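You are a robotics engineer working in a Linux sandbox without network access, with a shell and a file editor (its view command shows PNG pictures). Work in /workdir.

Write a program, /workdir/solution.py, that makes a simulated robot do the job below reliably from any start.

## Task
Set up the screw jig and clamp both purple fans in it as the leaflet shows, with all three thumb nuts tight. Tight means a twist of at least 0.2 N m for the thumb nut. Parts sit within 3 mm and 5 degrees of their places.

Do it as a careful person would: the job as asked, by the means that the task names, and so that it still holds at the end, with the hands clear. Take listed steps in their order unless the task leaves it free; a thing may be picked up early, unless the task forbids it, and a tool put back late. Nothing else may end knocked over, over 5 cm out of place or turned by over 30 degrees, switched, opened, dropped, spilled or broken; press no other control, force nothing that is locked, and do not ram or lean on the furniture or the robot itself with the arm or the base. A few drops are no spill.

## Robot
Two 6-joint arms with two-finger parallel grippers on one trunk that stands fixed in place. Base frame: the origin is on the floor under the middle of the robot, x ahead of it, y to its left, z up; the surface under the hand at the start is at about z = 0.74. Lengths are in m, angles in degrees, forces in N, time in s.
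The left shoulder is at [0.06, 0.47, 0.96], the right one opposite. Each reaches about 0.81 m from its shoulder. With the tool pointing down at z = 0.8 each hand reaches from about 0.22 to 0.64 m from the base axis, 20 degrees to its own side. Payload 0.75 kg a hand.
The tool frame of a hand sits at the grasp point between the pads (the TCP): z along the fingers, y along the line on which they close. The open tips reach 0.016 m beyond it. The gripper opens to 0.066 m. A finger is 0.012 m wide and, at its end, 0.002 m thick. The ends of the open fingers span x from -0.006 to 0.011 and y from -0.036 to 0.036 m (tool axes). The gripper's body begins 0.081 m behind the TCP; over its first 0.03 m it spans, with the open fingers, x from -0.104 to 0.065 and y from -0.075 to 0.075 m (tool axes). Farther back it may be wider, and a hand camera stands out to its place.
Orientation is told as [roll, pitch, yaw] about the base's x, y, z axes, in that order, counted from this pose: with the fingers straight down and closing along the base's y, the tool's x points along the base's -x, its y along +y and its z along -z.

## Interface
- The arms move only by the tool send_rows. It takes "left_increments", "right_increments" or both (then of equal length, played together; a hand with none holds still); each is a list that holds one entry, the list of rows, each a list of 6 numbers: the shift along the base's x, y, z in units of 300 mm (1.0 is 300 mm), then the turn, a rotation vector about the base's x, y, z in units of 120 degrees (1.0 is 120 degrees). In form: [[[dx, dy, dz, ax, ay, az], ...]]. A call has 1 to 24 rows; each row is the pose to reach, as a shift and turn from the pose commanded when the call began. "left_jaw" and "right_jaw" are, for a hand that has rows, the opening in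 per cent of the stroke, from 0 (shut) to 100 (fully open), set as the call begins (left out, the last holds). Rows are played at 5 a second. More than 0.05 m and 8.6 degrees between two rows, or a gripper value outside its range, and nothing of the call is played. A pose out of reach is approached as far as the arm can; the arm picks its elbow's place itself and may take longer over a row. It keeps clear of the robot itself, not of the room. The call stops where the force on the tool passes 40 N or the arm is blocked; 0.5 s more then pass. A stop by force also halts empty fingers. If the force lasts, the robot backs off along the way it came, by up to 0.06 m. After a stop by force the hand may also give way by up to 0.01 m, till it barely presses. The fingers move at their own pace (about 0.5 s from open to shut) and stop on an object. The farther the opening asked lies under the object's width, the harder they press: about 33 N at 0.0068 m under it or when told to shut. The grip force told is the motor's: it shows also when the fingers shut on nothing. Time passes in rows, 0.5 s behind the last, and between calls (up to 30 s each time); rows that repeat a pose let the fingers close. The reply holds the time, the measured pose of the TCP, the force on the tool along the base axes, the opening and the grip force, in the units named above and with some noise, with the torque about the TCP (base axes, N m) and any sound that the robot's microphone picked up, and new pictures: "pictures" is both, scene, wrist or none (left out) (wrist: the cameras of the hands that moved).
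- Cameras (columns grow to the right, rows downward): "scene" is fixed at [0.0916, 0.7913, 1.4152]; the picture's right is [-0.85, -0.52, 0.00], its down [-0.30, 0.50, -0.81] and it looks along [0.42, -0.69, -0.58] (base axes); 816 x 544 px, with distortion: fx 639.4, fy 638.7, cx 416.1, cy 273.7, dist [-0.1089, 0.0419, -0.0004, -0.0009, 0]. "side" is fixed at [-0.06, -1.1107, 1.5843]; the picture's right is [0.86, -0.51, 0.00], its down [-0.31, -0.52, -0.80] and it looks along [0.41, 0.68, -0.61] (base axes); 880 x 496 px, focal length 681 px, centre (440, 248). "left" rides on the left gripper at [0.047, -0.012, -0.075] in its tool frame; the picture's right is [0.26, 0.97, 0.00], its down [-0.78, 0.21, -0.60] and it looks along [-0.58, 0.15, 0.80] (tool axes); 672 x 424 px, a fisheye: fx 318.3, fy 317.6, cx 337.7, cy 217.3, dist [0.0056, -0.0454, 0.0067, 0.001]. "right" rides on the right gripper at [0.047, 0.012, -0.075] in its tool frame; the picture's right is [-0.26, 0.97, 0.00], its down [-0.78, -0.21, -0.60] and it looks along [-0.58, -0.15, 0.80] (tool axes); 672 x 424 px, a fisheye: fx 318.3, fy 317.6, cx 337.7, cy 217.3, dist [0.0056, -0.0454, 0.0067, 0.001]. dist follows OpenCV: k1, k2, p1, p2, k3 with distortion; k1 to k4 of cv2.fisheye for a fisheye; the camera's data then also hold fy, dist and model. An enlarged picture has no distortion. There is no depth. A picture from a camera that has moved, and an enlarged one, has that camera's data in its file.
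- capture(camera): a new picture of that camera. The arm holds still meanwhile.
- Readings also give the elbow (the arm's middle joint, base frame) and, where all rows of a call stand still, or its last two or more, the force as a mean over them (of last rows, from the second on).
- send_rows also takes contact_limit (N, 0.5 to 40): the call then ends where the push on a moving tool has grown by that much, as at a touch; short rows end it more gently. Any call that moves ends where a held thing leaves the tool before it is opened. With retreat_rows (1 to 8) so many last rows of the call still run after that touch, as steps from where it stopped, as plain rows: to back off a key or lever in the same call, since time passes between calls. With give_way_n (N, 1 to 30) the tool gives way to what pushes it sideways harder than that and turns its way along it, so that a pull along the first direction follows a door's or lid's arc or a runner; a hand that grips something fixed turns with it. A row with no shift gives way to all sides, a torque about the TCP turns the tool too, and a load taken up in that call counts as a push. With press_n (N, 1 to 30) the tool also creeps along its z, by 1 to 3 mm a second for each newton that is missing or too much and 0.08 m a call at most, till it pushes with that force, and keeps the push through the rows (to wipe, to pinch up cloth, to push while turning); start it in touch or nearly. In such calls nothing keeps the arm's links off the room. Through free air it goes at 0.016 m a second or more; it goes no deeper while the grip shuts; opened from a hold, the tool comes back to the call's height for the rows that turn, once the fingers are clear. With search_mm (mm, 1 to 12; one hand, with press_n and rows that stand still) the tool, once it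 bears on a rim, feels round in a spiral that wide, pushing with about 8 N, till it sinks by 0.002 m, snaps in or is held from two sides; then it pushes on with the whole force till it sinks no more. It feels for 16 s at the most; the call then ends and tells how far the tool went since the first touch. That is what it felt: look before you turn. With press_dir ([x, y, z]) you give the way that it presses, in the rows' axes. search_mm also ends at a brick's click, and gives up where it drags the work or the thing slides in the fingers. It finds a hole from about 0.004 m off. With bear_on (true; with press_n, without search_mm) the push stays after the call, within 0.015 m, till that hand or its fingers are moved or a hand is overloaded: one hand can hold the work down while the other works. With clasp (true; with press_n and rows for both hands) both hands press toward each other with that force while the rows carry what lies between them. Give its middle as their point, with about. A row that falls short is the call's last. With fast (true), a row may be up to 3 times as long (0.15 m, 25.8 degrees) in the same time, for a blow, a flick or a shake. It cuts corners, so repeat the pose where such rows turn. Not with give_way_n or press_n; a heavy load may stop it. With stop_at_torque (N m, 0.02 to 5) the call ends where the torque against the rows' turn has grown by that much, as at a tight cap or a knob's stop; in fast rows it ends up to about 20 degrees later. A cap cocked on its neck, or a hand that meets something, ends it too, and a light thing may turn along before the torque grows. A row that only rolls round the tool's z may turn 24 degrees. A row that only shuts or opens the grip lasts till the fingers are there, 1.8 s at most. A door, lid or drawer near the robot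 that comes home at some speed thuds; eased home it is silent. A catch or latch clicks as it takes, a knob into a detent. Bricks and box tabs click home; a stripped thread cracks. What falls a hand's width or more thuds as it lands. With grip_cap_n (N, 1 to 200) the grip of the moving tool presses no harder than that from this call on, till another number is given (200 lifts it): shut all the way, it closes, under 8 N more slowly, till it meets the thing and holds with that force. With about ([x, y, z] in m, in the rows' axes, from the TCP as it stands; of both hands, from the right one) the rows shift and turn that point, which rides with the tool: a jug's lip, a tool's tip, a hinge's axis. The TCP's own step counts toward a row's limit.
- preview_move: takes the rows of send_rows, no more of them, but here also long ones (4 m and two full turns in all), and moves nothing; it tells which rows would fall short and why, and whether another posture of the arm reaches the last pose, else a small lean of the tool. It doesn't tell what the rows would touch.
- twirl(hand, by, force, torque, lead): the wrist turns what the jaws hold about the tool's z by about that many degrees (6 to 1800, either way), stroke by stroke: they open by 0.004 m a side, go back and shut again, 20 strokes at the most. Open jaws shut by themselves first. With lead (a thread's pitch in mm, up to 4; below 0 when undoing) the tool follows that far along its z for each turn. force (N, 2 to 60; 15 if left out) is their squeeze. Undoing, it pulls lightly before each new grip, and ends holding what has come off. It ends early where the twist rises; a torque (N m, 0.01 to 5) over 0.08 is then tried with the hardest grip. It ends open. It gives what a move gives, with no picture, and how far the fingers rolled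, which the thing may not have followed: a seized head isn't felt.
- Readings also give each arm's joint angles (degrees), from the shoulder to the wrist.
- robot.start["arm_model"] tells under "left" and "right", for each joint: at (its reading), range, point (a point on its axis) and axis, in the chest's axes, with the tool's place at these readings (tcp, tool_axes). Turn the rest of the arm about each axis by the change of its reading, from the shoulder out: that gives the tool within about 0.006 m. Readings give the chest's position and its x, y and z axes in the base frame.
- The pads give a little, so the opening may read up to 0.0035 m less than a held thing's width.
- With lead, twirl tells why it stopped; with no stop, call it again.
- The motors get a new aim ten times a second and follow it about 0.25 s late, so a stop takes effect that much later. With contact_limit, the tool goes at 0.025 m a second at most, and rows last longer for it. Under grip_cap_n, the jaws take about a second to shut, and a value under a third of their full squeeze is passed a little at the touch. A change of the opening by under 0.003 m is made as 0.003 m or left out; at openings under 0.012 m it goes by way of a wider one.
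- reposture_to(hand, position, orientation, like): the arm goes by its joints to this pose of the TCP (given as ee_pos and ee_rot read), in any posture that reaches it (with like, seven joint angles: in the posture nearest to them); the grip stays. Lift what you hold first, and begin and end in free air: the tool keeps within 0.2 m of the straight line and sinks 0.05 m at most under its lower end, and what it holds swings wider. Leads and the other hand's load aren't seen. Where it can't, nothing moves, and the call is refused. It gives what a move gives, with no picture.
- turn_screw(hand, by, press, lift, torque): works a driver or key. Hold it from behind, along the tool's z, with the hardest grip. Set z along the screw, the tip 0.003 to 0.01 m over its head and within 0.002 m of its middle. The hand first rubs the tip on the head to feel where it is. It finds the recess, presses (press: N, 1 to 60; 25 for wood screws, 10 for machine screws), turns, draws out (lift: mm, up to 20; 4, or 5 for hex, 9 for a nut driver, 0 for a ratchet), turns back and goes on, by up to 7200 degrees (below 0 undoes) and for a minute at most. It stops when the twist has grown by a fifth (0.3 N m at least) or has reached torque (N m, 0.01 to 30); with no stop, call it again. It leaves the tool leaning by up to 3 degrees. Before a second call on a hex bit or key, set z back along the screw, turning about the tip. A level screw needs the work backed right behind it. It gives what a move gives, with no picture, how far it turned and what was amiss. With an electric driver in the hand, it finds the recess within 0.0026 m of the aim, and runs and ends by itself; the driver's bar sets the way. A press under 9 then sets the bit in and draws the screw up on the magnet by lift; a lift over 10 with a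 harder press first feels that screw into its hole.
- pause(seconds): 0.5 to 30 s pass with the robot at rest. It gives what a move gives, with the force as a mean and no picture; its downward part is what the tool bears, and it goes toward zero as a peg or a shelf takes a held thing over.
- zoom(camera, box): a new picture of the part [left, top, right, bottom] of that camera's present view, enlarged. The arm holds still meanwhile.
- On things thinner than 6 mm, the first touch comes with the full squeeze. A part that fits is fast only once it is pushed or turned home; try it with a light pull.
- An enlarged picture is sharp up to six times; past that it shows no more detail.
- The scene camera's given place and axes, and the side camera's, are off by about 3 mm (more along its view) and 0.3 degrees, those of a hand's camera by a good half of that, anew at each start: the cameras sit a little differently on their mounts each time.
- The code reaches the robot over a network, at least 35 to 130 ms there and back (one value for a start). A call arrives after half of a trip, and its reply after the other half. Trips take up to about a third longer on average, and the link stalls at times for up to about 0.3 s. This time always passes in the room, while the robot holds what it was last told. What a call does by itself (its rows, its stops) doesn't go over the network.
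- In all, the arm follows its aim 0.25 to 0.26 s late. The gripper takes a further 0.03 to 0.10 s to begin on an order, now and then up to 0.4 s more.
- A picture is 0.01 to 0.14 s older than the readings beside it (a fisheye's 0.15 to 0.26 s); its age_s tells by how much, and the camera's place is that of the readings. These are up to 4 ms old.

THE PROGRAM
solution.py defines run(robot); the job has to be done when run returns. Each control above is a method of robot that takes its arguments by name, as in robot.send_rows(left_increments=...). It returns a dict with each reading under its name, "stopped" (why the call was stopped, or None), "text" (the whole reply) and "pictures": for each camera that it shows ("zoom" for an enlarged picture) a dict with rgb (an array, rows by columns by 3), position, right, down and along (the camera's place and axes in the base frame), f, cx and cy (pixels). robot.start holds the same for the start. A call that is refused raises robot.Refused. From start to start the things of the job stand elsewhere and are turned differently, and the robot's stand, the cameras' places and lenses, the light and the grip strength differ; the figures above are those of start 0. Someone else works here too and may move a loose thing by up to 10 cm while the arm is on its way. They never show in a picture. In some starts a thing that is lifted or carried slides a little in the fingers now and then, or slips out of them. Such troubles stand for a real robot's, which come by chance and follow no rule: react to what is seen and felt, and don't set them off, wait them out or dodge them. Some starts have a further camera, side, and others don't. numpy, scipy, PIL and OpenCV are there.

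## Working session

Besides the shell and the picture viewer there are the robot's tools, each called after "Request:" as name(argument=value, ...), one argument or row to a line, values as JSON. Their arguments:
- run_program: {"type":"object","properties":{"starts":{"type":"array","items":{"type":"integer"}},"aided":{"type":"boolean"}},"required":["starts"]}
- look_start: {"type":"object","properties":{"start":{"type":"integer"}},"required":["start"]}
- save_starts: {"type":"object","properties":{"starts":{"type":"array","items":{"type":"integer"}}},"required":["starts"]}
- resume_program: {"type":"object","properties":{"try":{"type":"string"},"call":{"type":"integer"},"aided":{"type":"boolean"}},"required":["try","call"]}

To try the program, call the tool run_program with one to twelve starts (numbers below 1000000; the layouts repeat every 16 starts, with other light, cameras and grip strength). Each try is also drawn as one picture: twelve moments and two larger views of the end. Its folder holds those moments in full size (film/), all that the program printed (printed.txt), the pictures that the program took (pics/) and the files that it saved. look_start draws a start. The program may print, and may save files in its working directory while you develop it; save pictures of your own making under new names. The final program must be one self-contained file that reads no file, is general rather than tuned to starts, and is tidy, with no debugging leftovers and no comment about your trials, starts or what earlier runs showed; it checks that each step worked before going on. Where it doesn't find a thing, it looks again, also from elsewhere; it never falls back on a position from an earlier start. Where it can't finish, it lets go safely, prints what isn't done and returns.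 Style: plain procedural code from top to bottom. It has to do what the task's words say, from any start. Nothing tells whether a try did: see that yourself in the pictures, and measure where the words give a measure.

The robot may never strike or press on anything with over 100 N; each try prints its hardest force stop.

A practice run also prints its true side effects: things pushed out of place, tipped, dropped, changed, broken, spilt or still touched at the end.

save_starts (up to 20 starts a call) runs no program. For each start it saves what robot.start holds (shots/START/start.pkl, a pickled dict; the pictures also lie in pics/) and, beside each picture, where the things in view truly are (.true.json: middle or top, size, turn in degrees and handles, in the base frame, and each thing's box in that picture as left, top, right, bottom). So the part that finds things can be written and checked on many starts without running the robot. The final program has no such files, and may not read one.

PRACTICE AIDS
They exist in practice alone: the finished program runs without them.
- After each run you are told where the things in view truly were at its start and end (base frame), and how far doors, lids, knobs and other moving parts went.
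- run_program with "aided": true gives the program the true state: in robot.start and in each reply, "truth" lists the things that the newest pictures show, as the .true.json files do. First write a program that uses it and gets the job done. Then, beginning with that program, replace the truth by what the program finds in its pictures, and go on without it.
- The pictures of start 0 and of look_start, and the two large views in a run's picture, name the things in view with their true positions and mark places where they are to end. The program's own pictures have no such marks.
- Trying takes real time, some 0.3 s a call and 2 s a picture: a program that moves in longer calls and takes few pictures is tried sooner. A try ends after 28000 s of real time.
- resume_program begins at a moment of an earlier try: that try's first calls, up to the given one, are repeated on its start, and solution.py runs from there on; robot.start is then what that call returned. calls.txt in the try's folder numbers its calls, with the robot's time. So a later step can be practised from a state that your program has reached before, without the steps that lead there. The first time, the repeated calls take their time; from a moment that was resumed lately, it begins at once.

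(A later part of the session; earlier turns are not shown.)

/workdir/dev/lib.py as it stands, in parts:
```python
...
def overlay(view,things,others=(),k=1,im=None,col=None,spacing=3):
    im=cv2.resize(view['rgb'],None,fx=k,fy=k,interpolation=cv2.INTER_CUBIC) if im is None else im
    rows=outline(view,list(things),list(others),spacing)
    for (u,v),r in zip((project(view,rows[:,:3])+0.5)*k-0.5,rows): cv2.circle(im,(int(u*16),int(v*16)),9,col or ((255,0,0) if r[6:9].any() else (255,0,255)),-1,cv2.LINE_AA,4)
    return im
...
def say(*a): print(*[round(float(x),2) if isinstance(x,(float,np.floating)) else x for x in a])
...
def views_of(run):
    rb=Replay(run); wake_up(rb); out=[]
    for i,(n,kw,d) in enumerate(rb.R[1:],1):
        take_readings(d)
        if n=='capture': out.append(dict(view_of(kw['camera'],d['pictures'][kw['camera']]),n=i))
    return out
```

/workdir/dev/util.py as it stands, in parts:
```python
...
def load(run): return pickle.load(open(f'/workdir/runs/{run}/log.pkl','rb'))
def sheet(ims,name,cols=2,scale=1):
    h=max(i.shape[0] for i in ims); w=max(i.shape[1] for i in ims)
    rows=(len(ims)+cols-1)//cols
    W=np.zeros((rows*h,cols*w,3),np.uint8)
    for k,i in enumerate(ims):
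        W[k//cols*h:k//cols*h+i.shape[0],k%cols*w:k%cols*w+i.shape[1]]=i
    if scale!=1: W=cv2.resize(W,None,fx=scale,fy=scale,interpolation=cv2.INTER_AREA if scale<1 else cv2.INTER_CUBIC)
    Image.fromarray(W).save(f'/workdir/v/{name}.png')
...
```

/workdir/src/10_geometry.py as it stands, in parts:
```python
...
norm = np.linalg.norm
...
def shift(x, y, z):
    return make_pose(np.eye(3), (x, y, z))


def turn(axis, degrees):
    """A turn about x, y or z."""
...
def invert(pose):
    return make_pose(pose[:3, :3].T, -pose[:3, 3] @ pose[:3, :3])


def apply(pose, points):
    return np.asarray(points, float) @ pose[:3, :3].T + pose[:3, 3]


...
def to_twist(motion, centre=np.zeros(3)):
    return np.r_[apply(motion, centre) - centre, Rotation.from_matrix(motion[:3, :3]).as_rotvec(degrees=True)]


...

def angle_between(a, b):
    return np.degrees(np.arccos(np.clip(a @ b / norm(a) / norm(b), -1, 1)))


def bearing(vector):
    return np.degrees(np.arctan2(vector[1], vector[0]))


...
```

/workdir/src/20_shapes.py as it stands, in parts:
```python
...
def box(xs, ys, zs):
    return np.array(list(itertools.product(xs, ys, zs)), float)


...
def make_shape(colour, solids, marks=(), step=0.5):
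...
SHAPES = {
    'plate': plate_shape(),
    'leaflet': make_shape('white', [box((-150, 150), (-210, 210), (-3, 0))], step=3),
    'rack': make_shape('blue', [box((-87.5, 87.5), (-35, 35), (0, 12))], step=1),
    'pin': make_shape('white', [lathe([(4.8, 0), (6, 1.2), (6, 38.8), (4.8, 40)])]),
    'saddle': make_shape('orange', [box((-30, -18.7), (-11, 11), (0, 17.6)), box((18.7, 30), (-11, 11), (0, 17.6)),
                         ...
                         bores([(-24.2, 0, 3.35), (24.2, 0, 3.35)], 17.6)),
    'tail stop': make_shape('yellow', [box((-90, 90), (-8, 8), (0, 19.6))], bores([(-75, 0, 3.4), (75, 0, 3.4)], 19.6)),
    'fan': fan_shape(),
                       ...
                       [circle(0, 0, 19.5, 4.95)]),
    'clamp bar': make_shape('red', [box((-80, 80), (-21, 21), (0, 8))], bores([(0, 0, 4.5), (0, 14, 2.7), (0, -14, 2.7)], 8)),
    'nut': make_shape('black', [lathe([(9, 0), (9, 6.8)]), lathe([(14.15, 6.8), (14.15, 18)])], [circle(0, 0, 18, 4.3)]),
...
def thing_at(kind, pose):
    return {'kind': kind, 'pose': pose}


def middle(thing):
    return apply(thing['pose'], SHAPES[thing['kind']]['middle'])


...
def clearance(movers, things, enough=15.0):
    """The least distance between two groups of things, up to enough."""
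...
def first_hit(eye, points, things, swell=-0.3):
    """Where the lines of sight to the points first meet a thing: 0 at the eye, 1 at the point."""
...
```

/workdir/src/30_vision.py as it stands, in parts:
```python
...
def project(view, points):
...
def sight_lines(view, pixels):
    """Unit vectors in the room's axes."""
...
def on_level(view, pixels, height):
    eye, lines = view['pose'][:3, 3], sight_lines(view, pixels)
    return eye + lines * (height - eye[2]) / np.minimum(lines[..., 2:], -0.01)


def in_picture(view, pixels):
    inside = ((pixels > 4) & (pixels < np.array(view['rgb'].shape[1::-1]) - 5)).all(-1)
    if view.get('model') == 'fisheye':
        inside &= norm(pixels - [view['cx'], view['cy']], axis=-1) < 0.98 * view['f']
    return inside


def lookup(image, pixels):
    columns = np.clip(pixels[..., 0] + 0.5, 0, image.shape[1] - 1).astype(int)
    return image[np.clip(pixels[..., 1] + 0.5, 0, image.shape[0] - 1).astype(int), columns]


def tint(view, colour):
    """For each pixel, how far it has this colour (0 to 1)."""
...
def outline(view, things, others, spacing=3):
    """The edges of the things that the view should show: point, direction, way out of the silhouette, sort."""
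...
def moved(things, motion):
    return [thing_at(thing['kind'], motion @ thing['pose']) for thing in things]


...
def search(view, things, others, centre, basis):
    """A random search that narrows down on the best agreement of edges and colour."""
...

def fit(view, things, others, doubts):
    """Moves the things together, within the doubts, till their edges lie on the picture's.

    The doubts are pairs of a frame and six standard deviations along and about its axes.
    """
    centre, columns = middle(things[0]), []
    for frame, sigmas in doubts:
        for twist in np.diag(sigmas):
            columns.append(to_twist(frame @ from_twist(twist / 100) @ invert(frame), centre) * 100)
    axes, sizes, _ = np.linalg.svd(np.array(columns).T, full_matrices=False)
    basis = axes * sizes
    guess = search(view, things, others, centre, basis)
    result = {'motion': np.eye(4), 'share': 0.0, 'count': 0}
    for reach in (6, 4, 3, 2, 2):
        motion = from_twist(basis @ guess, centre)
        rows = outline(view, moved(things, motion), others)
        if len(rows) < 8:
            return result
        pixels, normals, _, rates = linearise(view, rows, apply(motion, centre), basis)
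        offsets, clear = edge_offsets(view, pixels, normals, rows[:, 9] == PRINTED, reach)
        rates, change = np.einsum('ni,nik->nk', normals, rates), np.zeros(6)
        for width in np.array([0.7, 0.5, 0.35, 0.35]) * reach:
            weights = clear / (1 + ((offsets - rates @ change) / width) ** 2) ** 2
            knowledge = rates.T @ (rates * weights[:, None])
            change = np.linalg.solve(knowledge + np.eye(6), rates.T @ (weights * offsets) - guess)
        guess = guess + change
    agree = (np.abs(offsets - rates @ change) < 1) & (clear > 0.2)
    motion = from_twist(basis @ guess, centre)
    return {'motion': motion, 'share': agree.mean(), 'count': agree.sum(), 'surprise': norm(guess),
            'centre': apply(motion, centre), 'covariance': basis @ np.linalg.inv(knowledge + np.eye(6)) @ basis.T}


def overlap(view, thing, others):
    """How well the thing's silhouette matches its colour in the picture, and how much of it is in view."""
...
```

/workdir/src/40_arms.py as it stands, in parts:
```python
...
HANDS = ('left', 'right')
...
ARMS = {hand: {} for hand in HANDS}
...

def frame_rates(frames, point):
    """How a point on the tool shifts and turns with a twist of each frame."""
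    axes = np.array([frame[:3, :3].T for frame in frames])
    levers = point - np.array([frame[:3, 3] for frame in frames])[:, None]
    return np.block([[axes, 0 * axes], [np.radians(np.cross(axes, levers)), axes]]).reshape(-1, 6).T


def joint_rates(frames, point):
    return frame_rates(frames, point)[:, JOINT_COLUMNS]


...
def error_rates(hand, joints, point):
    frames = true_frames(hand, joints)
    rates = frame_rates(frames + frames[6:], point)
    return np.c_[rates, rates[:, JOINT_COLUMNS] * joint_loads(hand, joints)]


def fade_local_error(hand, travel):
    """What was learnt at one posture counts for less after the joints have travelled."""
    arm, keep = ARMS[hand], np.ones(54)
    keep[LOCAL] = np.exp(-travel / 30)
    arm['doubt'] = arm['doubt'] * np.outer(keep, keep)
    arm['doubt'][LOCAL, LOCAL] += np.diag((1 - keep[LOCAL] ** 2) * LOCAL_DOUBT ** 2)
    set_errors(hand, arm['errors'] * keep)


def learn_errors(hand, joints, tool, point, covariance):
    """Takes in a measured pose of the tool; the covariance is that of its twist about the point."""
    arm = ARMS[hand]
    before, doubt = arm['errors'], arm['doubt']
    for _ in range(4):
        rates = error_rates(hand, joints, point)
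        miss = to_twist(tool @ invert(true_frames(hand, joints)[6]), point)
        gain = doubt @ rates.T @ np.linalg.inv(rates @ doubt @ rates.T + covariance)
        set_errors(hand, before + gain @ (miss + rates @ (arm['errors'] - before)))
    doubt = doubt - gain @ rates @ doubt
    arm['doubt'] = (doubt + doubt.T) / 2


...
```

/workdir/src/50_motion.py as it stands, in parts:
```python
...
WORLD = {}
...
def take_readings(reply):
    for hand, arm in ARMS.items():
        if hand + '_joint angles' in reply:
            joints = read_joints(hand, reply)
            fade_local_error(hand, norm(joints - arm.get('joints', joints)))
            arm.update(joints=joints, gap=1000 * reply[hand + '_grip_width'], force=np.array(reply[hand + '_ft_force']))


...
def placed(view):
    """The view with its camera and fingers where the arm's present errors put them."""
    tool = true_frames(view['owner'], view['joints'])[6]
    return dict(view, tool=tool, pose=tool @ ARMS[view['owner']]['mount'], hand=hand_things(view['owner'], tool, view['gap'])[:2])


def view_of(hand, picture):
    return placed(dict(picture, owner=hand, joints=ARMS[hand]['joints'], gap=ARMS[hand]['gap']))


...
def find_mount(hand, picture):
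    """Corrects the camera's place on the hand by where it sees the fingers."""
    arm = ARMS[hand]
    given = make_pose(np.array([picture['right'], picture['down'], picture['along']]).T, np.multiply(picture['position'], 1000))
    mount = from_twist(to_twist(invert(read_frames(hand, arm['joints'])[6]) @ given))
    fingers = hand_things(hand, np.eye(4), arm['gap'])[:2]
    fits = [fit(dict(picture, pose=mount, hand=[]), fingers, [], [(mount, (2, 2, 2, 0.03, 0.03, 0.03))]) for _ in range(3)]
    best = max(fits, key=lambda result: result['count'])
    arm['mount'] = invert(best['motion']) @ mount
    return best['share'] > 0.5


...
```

View /workdir/v/a.png

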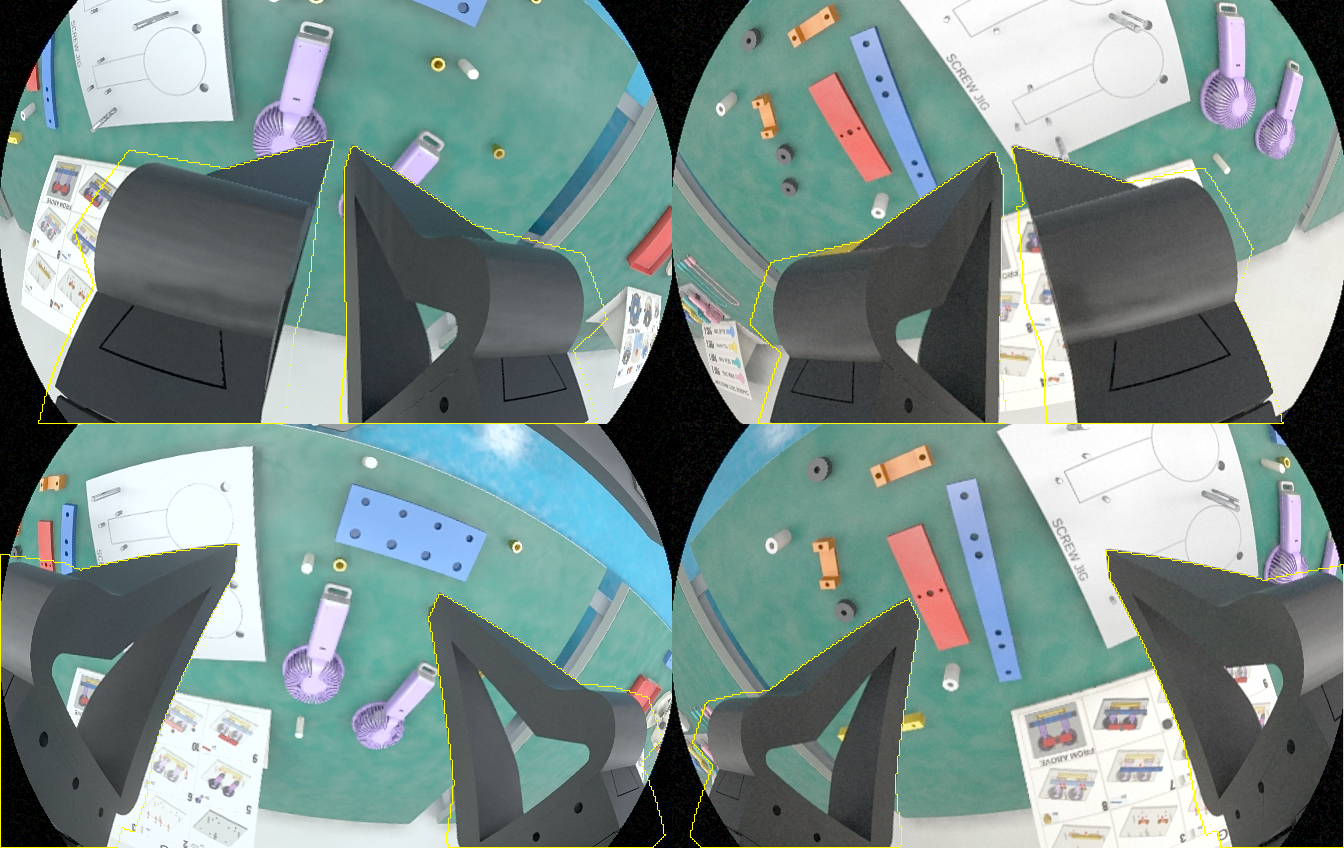

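```bash
cd /workdir && python3 - <<'E'
s=open('src/30_vision.py').read()
a=s.index('def fit('); b=s.index("    guess = search(")
s=s[:a]+'''def doubt_about(thing, frame, sigmas):
    """The covariance of a thing's twist, from six standard deviations along and about a frame's axes."""
    columns = frame_rates([frame], middle(thing)) * sigmas
    return columns @ columns.T


def fit(view, things, others, doubt):
    """Moves the things together, within the doubt about the first one, till their edges lie on the picture's."""
    centre, basis = middle(things[0]), np.linalg.cholesky(doubt + 1e-8 * np.eye(6))
'''+s[b:]
s=s.replace("result = {'motion': np.eye(4), 'share': 0.0, 'count': 0}","result = {'motion': np.eye(4), 'share': 0.0, 'count': 0, 'surprise': 0.0}")
s+='''

def best_fit(view, things, others, doubt, enough=0.8, tries=3):
    results = []
    while len(results) < tries and not any(result['share'] > enough for result in results):
        results.append(fit(view, things, others, doubt))
    return max(results, key=lambda result: result['share'] * result['count'])
'''
open('src/30_vision.py','w').write(s)
s=open('src/40_arms.py').read()
a=s.index('def frame_rates'); b=s.index('def joint_rates')
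fr=s[a:b].replace('How a point on the tool shifts and turns with a twist of each frame.','How a point shifts and turns with a twist of each of the frames that carry it.')
s=s[:a]+s[b:]
s=s.replace('''def fade_local_error''','''def tool_doubt(hand, joints, point):
    rates = error_rates(hand, joints, point)
    return rates @ ARMS[hand]['doubt'] @ rates.T


def fade_local_error''')
open('src/40_arms.py','w').write(s)
s=open('src/10_geometry.py').read()
s=s.replace('def angle_between',fr+'def angle_between')
open('src/10_geometry.py','w').write(s)
s=open('src/50_motion.py').read()
s=s.replace('''    fits = [fit(dict(picture, pose=mount, hand=[]), fingers, [], [(mount, (2, 2, 2, 0.03, 0.03, 0.03))]) for _ in range(3)]
    best = max(fits, key=lambda result: result['count'])
''','''    best = best_fit(dict(picture, pose=mount, hand=[]), fingers, [], doubt_about(fingers[0], mount, (2, 2, 2, 0.03, 0.03, 0.03)))
''')
open('src/50_motion.py','w').write(s)
s=open('src/20_shapes.py').read()
s=s.replace("""'leaflet': make_shape('white', [box((-150, 150), (-210, 210), (-3, 0))], step=3),""","""'leaflet': make_shape('white', [np.vstack([box((0, 290), (-210, 210), (0,)), box((144,), (-210, 210), (272,))])], step=20),""")
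open('src/20_shapes.py','w').write(s)
E
cat > src/60_scene.py <<'E'

# ---------------------------------------------------------------- what stands where
# WORLD holds the plate's pose, the leaflet, the loose things and the parts that are in place.
# A loose thing has a rest: its pose over a level frame on the ground below its middle.

TABLE, PLATE_TOP = 740, 758
WORKPLACE = np.array([(120, -720), (850, 720)])
LYING = turn('y', 90)
COUNTS = {'pin': 4, 'saddle': 2, 'tail stop': 1, 'fan': 2, 'sleeve': 2, 'bridge': 1, 'bush': 4, 'clamp bar': 1, 'nut': 3}


def resting(kind, axes=np.eye(4)):
    points = apply(axes, SHAPES[kind]['cloud'])
    return shift(*-(points.min(0) + points.max(0))[:2] / 2, -points[:, 2].min()) @ axes


RESTS = {kind: [resting(kind)] for kind in [*COUNTS, 'rack']}
RESTS['fan'] = [resting('fan', turn('y', -3.7))]
for round_kind in ('pin', 'sleeve', 'bush'):
    RESTS[round_kind].append(resting(round_kind, LYING))


def level(pose, height):
    return shift(*pose[:2, 3], height) @ turn('z', bearing(pose[:3, 0]))


def loose_thing(kind, rest, ground):
    return {'kind': kind, 'pose': ground @ rest, 'rest': rest, 'height': ground[2, 3]}


def ground_of(thing):
    return level(thing['pose'] @ invert(thing['rest']), thing['height'])


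def plate():
    return thing_at('plate', WORLD['plate'])


def seated():
    return moved(WORLD['seated'], WORLD['plate'])


def everything(*but):
    return [thing for thing in [plate(), *seated(), *WORLD['fixed'], *WORLD['loose']] if all(thing is not other for other in but)]


def held_things(hand, tool):
    held = ARMS[hand].get('held')
    return moved([held], tool) if held else []


def covered_by(view, things, swell):
    """The pixels that the things cover."""
    size = view['rgb'].shape[1::-1]
    pixels = np.stack(np.meshgrid(*(np.arange(1.5, n, 4) for n in size)), -1)
    eye = view['pose'][:3, 3]
    hits = np.isfinite(first_hit(eye, eye + sight_lines(view, pixels.reshape(-1, 2)), things, swell))
    hits = hits.reshape(pixels.shape[:2]) | ~in_picture(view, pixels)
    return cv2.resize(hits.astype(np.float32), size) > 0.2


def scan(views, grid, height, inside, outside):
    """Of a grid of x, y and yaw, the level frame whose inside points look whitest and whose outside ones least so."""
    x, y, yaw = (values.reshape(-1, 1) for values in np.meshgrid(*grid))
    local = np.vstack([inside, outside])
    flat = (local[:, 0] + 1j * local[:, 1]) * np.exp(1j * np.radians(yaw)) + x + 1j * y
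    points = np.stack([flat.real, flat.imag, 0 * x + local[:, 2] + height], -1)
    scores = 0
    for view in views:
        votes = (tint(view, 'white') - 0.5) * ~covered_by(view, view['hand'], 1)
        scores = scores + lookup(votes, project(view, points))
    weights = np.r_[np.full(len(inside), 1 / len(inside)), np.full(len(outside), -1 / len(outside))]
    best = np.argmax(scores @ weights)
    return shift(x[best, 0], y[best, 0], height) @ turn('z', yaw[best, 0])


def by_plate_in_view(views, pose):
    return sorted(views, key=lambda view: -len(outline(view, [thing_at('plate', pose)], [], 6)))


def spot_plate(views):
    """Finds the plate anywhere on the table: the view that shows it best, its pose there and the fit."""
    inside = box(np.linspace(-125, 125, 5), np.linspace(-105, 105, 4), (0,))
    outside = np.vstack([box((-170, 170), (-100, -35, 35, 100), (-18,)), box((-120, -40, 40, 120), (-150, 150), (-18,))])
    seed = scan(views, (np.arange(300, 700, 20), np.arange(-300, 301, 20), np.arange(0, 180, 10)), PLATE_TOP, inside, outside)
    for view in by_plate_in_view(views, seed)[:3] * 2:
        for yaw in (0, 180, 90, 270):
            guess = thing_at('plate', seed @ turn('z', yaw))
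            doubt = doubt_about(guess, view['tool'], (5, 5, 5, 2.5, 2.5, 2.5)) + doubt_about(guess, seed, (12, 12, 1, 0, 0, 4))
            result = fit(view, [guess], moved(WORLD['seated'], guess['pose']), doubt)
            if result['share'] > 0.78 and result['count'] > 200:
                return view, result['motion'] @ guess['pose'], result
    return None


def learn_from_plate(view, seen, result):
    back = WORLD['plate'] @ invert(seen)
    covariance = 9 * result['covariance'] + np.diag([0.05, 0.05, 0.05, 0.01, 0.01, 0.01]) ** 2
    learn_errors(view['owner'], view['joints'], back @ view['tool'], apply(back, result['centre']), covariance)


def lock_on_plate(view, least=100):
    """Corrects the arm's errors by where the view shows the plate. Tells whether it could."""
    view, hand = placed(view), view['owner']
    doubt = 4 * tool_doubt(hand, view['joints'], middle(plate())) + doubt_about(plate(), view['tool'], (0.5, 0.5, 0.5, 0.1, 0.1, 0.1))
    result = best_fit(view, [plate()], seated() + WORLD['loose'] + held_things(hand, view['tool']), doubt)
    good = result['share'] > 0.65 and result['count'] >= least
    say('  lock', hand, good, result['share'], result['count'], result['surprise'], to_twist(result['motion'], view['tool'][:3, 3]))
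    if good:
        learn_from_plate(view, result['motion'] @ WORLD['plate'], result)
    return good


def spot_leaflet(views):
    """The leaflet's lower part shows white against the table. Its frame lies under the middle of its foot."""
    def on_card(across, up):
        return box((0,), across, up) @ np.array([[0, 0, 0], [0, 1, 0], [0.468, 0, 0.884]])
    inside = np.vstack([on_card(np.linspace(-195, 195, 8), (12, 60)), on_card((-198, 198), (110, 160))])
    outside = np.vstack([box((-18,), np.linspace(-190, 190, 10), (0,)), on_card((-228, 228), (10, 50, 90, 130))])
    x, y = WORLD['plate'][:2, 3]
    pose = scan(views, (x + np.arange(130, 400, 15), y + np.arange(-240, 241, 20), np.arange(-45, 46, 5)), TABLE, inside, outside)
    fine = np.linspace(-1, 1, 9)
    pose = scan(views, (pose[0, 3] + 16 * fine, pose[1, 3] + 24 * fine, bearing(pose[:3, 0]) + 6 * fine), TABLE, inside, outside)
    return thing_at('leaflet', pose)


def patches(view):
    """The patches of a part's colour in the workplace: distance, colour and pixels."""
    fixed = covered_by(view, WORLD['fixed'], 8) | covered_by(view, view['hand'] + held_things(view['owner'], view['tool']), 1)
    jig = covered_by(view, [plate()], 3)
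    ground = (tint(view, 'table') > 0.5) | jig
    found = []
    for colour in {SHAPES[kind]['colour'] for kind in RESTS}:
        mask = (tint(view, colour) > 0.5) & ~fixed & ~(jig & (colour in ('white', 'black')))
        mask = cv2.morphologyEx(mask.astype(np.uint8), cv2.MORPH_CLOSE, np.ones((3, 3)))
        count, labels, stats, centres = cv2.connectedComponentsWithStats(cv2.morphologyEx(mask, cv2.MORPH_OPEN, np.ones((2, 2))))
        for label in np.flatnonzero(stats[1:, cv2.CC_STAT_AREA] > 30) + 1:
            place = on_level(view, centres[label], TABLE + 10)
            distance = norm(place - view['pose'][:3, 3])
            if (place[:2] < WORKPLACE[0]).any() or (place[:2] > WORKPLACE[1]).any() or distance > 560:
                continue
            patch = (labels == label).astype(np.uint8)
            ring = (cv2.dilate(patch, np.ones((11, 11))) > cv2.dilate(patch, np.ones((5, 5)))) & ~fixed
            if ring.any() and ground[ring].mean() > 0.5:
                cut = (cv2.dilate(patch, np.ones((5, 5))).astype(bool) & fixed).any()
                found.append((distance + 300 * cut, colour, np.argwhere(patch)[:, ::-1].astype(float)))
    return found


def ground_height(place):
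    return PLATE_TOP if (np.abs(apply(invert(WORLD['plate']), place)[:2]) < (145, 125)).all() else TABLE


def refit(view, thing, sigmas, others):
    """A loose thing where the view shows it, the fit, and how well it matches."""
    ground = ground_of(thing)
    guess = dict(thing, pose=ground @ thing['rest'])
    result = best_fit(view, [guess], others, doubt_about(guess, ground, sigmas), 0.65, 2)
    guess['pose'] = result['motion'] @ guess['pose']
    return guess, result, overlap(view, guess, others)


def identify(view, colour, pixels):
    """The part that best explains a patch of colour, if any does."""
    best, best_score, others = None, 1.15, everything()
    height = ground_height(on_level(view, pixels.mean(0), PLATE_TOP + 8))
    area = cv2.contourArea(cv2.convexHull(pixels.astype(np.float32)))
    for kind in (kind for kind in RESTS if SHAPES[kind]['colour'] == colour):
        for rest in RESTS[kind]:
            size = np.ptp(apply(rest, SHAPES[kind]['cloud']), axis=0)
            flat = on_level(view, pixels, height + 0.6 * size[2])[:, :2]
            axis = np.linalg.eigh(np.cov(flat.T))[1]
            centre = axis @ ((flat @ axis).min(0) + (flat @ axis).max(0)) / 2
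            for yaw in (0, 180) if kind == 'fan' or rest is RESTS['bush'][1] else (0,):
                guess = loose_thing(kind, rest, shift(*centre, height) @ turn('z', bearing(axis[:, 1]) + yaw))
                outer = cv2.convexHull(project(view, apply(guess['pose'], SHAPES[kind]['cloud'])).astype(np.float32))
                if not 0.45 < area / cv2.contourArea(outer) < 1.7:
                    continue
                thing, result, (match, shown) = refit(view, guess, (2 + size[0] / 25, 2 + size[1] / 25, 1.5, 0.3, 0.3, 5), others)
                score = match + 0.7 * result['share'] - 0.1 * (rest is not RESTS[kind][0])
                if score > best_score and shown > 0.7 and match > 0.62:
                    best, best_score = thing, score
    return best


def notice(views):
    """Adds the things that the views show and that are not known yet, the nearest first."""
    found = [(rank, view, colour, pixels) for view in views for rank, colour, pixels in patches(view)]
    for _, view, colour, pixels in sorted(found, key=lambda patch: patch[0]):
        eye = view['pose'][:3, 3]
        hues = ('yellow', 'brass', 'orange') if colour in ('yellow', 'brass', 'orange') else (colour,)
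        known = [thing for thing in seated() + WORLD['loose'] if SHAPES[thing['kind']]['colour'] in hues
                 or (thing['kind'] in ('fan', 'rack') and colour in ('white', 'black'))]
        if np.isfinite(first_hit(eye, eye + sight_lines(view, pixels[::1 + len(pixels) // 60]), known, 5)).mean() > 0.6:
            continue
        thing = identify(view, colour, pixels)
        if thing and clearance([thing], WORLD['loose'] + seated(), 1) > -2:
            WORLD['loose'].append(thing)
            say('  noticed', thing['kind'], middle(thing))
E
cat > dev/t8.py <<'E'
exec(open('/workdir/dev/lib.py').read())
def calibrate(V):
    WORLD.pop('plate',None); WORLD.update(seated=[],loose=[],fixed=[])
    for h in HANDS:
        vs=[v for v in V if v['owner']==h]; t=time.time()
        f=spot_plate(vs)
        if f is None: print('NO PLATE',h); continue
        WORLD.setdefault('plate',level(f[1],PLATE_TOP)); learn_from_plate(*f); print(h,'plate',f[1][:3,3],bearing(f[1][:3,0]).round(),f[2]['share'].round(2),f[2]['count'],'%.1fs'%(time.time()-t))
        for v in by_plate_in_view([placed(v) for v in vs],WORLD['plate']):
            if v['joints'] is not f[0]['joints']: lock_on_plate(v)
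    return [placed(v) for v in V]
if __name__=='__main__':
  ims=[]
  for run in sys.argv[1:]:
    V=views_of(run); st=WORLD['robot'].start; take_readings(st); V+=[view_of(h,st['pictures'][h]) for h in HANDS]
    _say=say; say=lambda *a:None
    V=calibrate(V); t=time.time(); WORLD['fixed']=[spot_leaflet(V)]; t1=time.time(); notice(V); say=_say
    k=int(run.split('start')[1])%16; tr=json.load(open(f'shots/{k}/pics/000_scene.true.json'))['things']
    print(run,'leaflet',WORLD['fixed'][0]['pose'][:2,3],bearing(WORLD['fixed'][0]['pose'][:3,0]).round(),'%.1f %.1f s'%(t1-t,time.time()-t1))
    got={k:[t for t in WORLD['loose'] if t['kind']==k] for k in RESTS}
    print({k:len(v) for k,v in got.items() if len(v)!=COUNTS.get(k,1)},'lying',[t['kind'] for t in WORLD['loose'] if t['rest'] is not RESTS[t['kind']][0]])
    for v in V[-2:]: ims.append(overlay(v,everything()))
  sheet(ims[:8],'a',2)
E
python3 dev/t8.py 011_start3 011_start4 011_start8 011_start14 011_start6 011_start11 011_start17 011_start18
```

```text
left plate [563.64 -58.32 761.38] -90.0 0.88 508 0.9s
right plate [575.75 -65.72 759.76] -92.0 0.9 585 1.3s
011_start3 leaflet [790.64 -32.32] 18.0 1.1 11.9 s
{'clamp bar': 0} lying []
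left plate [527.95  -3.53 761.14] -5.0 0.94 574 0.9s
right plate [525.37   8.93 757.46] -1.0 0.85 448 1.2s
011_start4 leaflet [732.95 -49.53] 0.0 1.1 8.3 s
{'fan': 1} lying []
left plate [487.42 -93.88 758.64] 12.0 0.85 420 0.5s
right plate [ 484.17 -106.81  752.98] 14.0 0.81 438 0.5s
011_start8 leaflet [ 722.42 -127.88] 4.0 0.9 7.1 s
{'pin': 3, 'tail stop': 0, 'bush': 3} lying []
left plate [558.09  59.9  759.27] -91.0 0.8 463 1.0s
right plate [550.74  45.47 756.72] -91.0 0.88 518 0.9s
011_start14 leaflet [744.09 -46.1 ] 0.0 1.2 10.0 s
{'pin': 3, 'fan': 1, 'nut': 2} lying []
left plate [514.5  -60.82 759.45] -94.0 0.86 438 0.8s
right plate [546.11 -54.97 756.57] -91.0 0.96 570 0.8s
011_start6 leaflet [ 745.5  -114.82] -2.0 1.0 10.5 s
{'nut': 2} lying []
left plate [464.83  51.3  762.71] -178.0 0.98 472 0.9s
right plate [474.5   52.04 746.91] -180.0 0.86 499 0.8s
011_start11 leaflet [661.83 125.3 ] 8.0 0.8 8.2 s
{} lying []
left plate [515.23  63.21 763.19] -91.0 0.85 610 0.7s
right plate [506.31  54.82 763.08] -91.0 0.84 399 0.6s
011_start17 leaflet [742.23 117.21] -10.0 0.8 8.7 s
{'tail stop': 0} lying ['pin']
left plate [497.34   0.65 759.53] -89.0 0.8 509 0.6s
right plate [482.96   1.11 751.66] -85.0 0.85 422 0.6s
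011_start18 leaflet [691.34  26.65] -5.0 0.8 8.9 s
{} lying []
```

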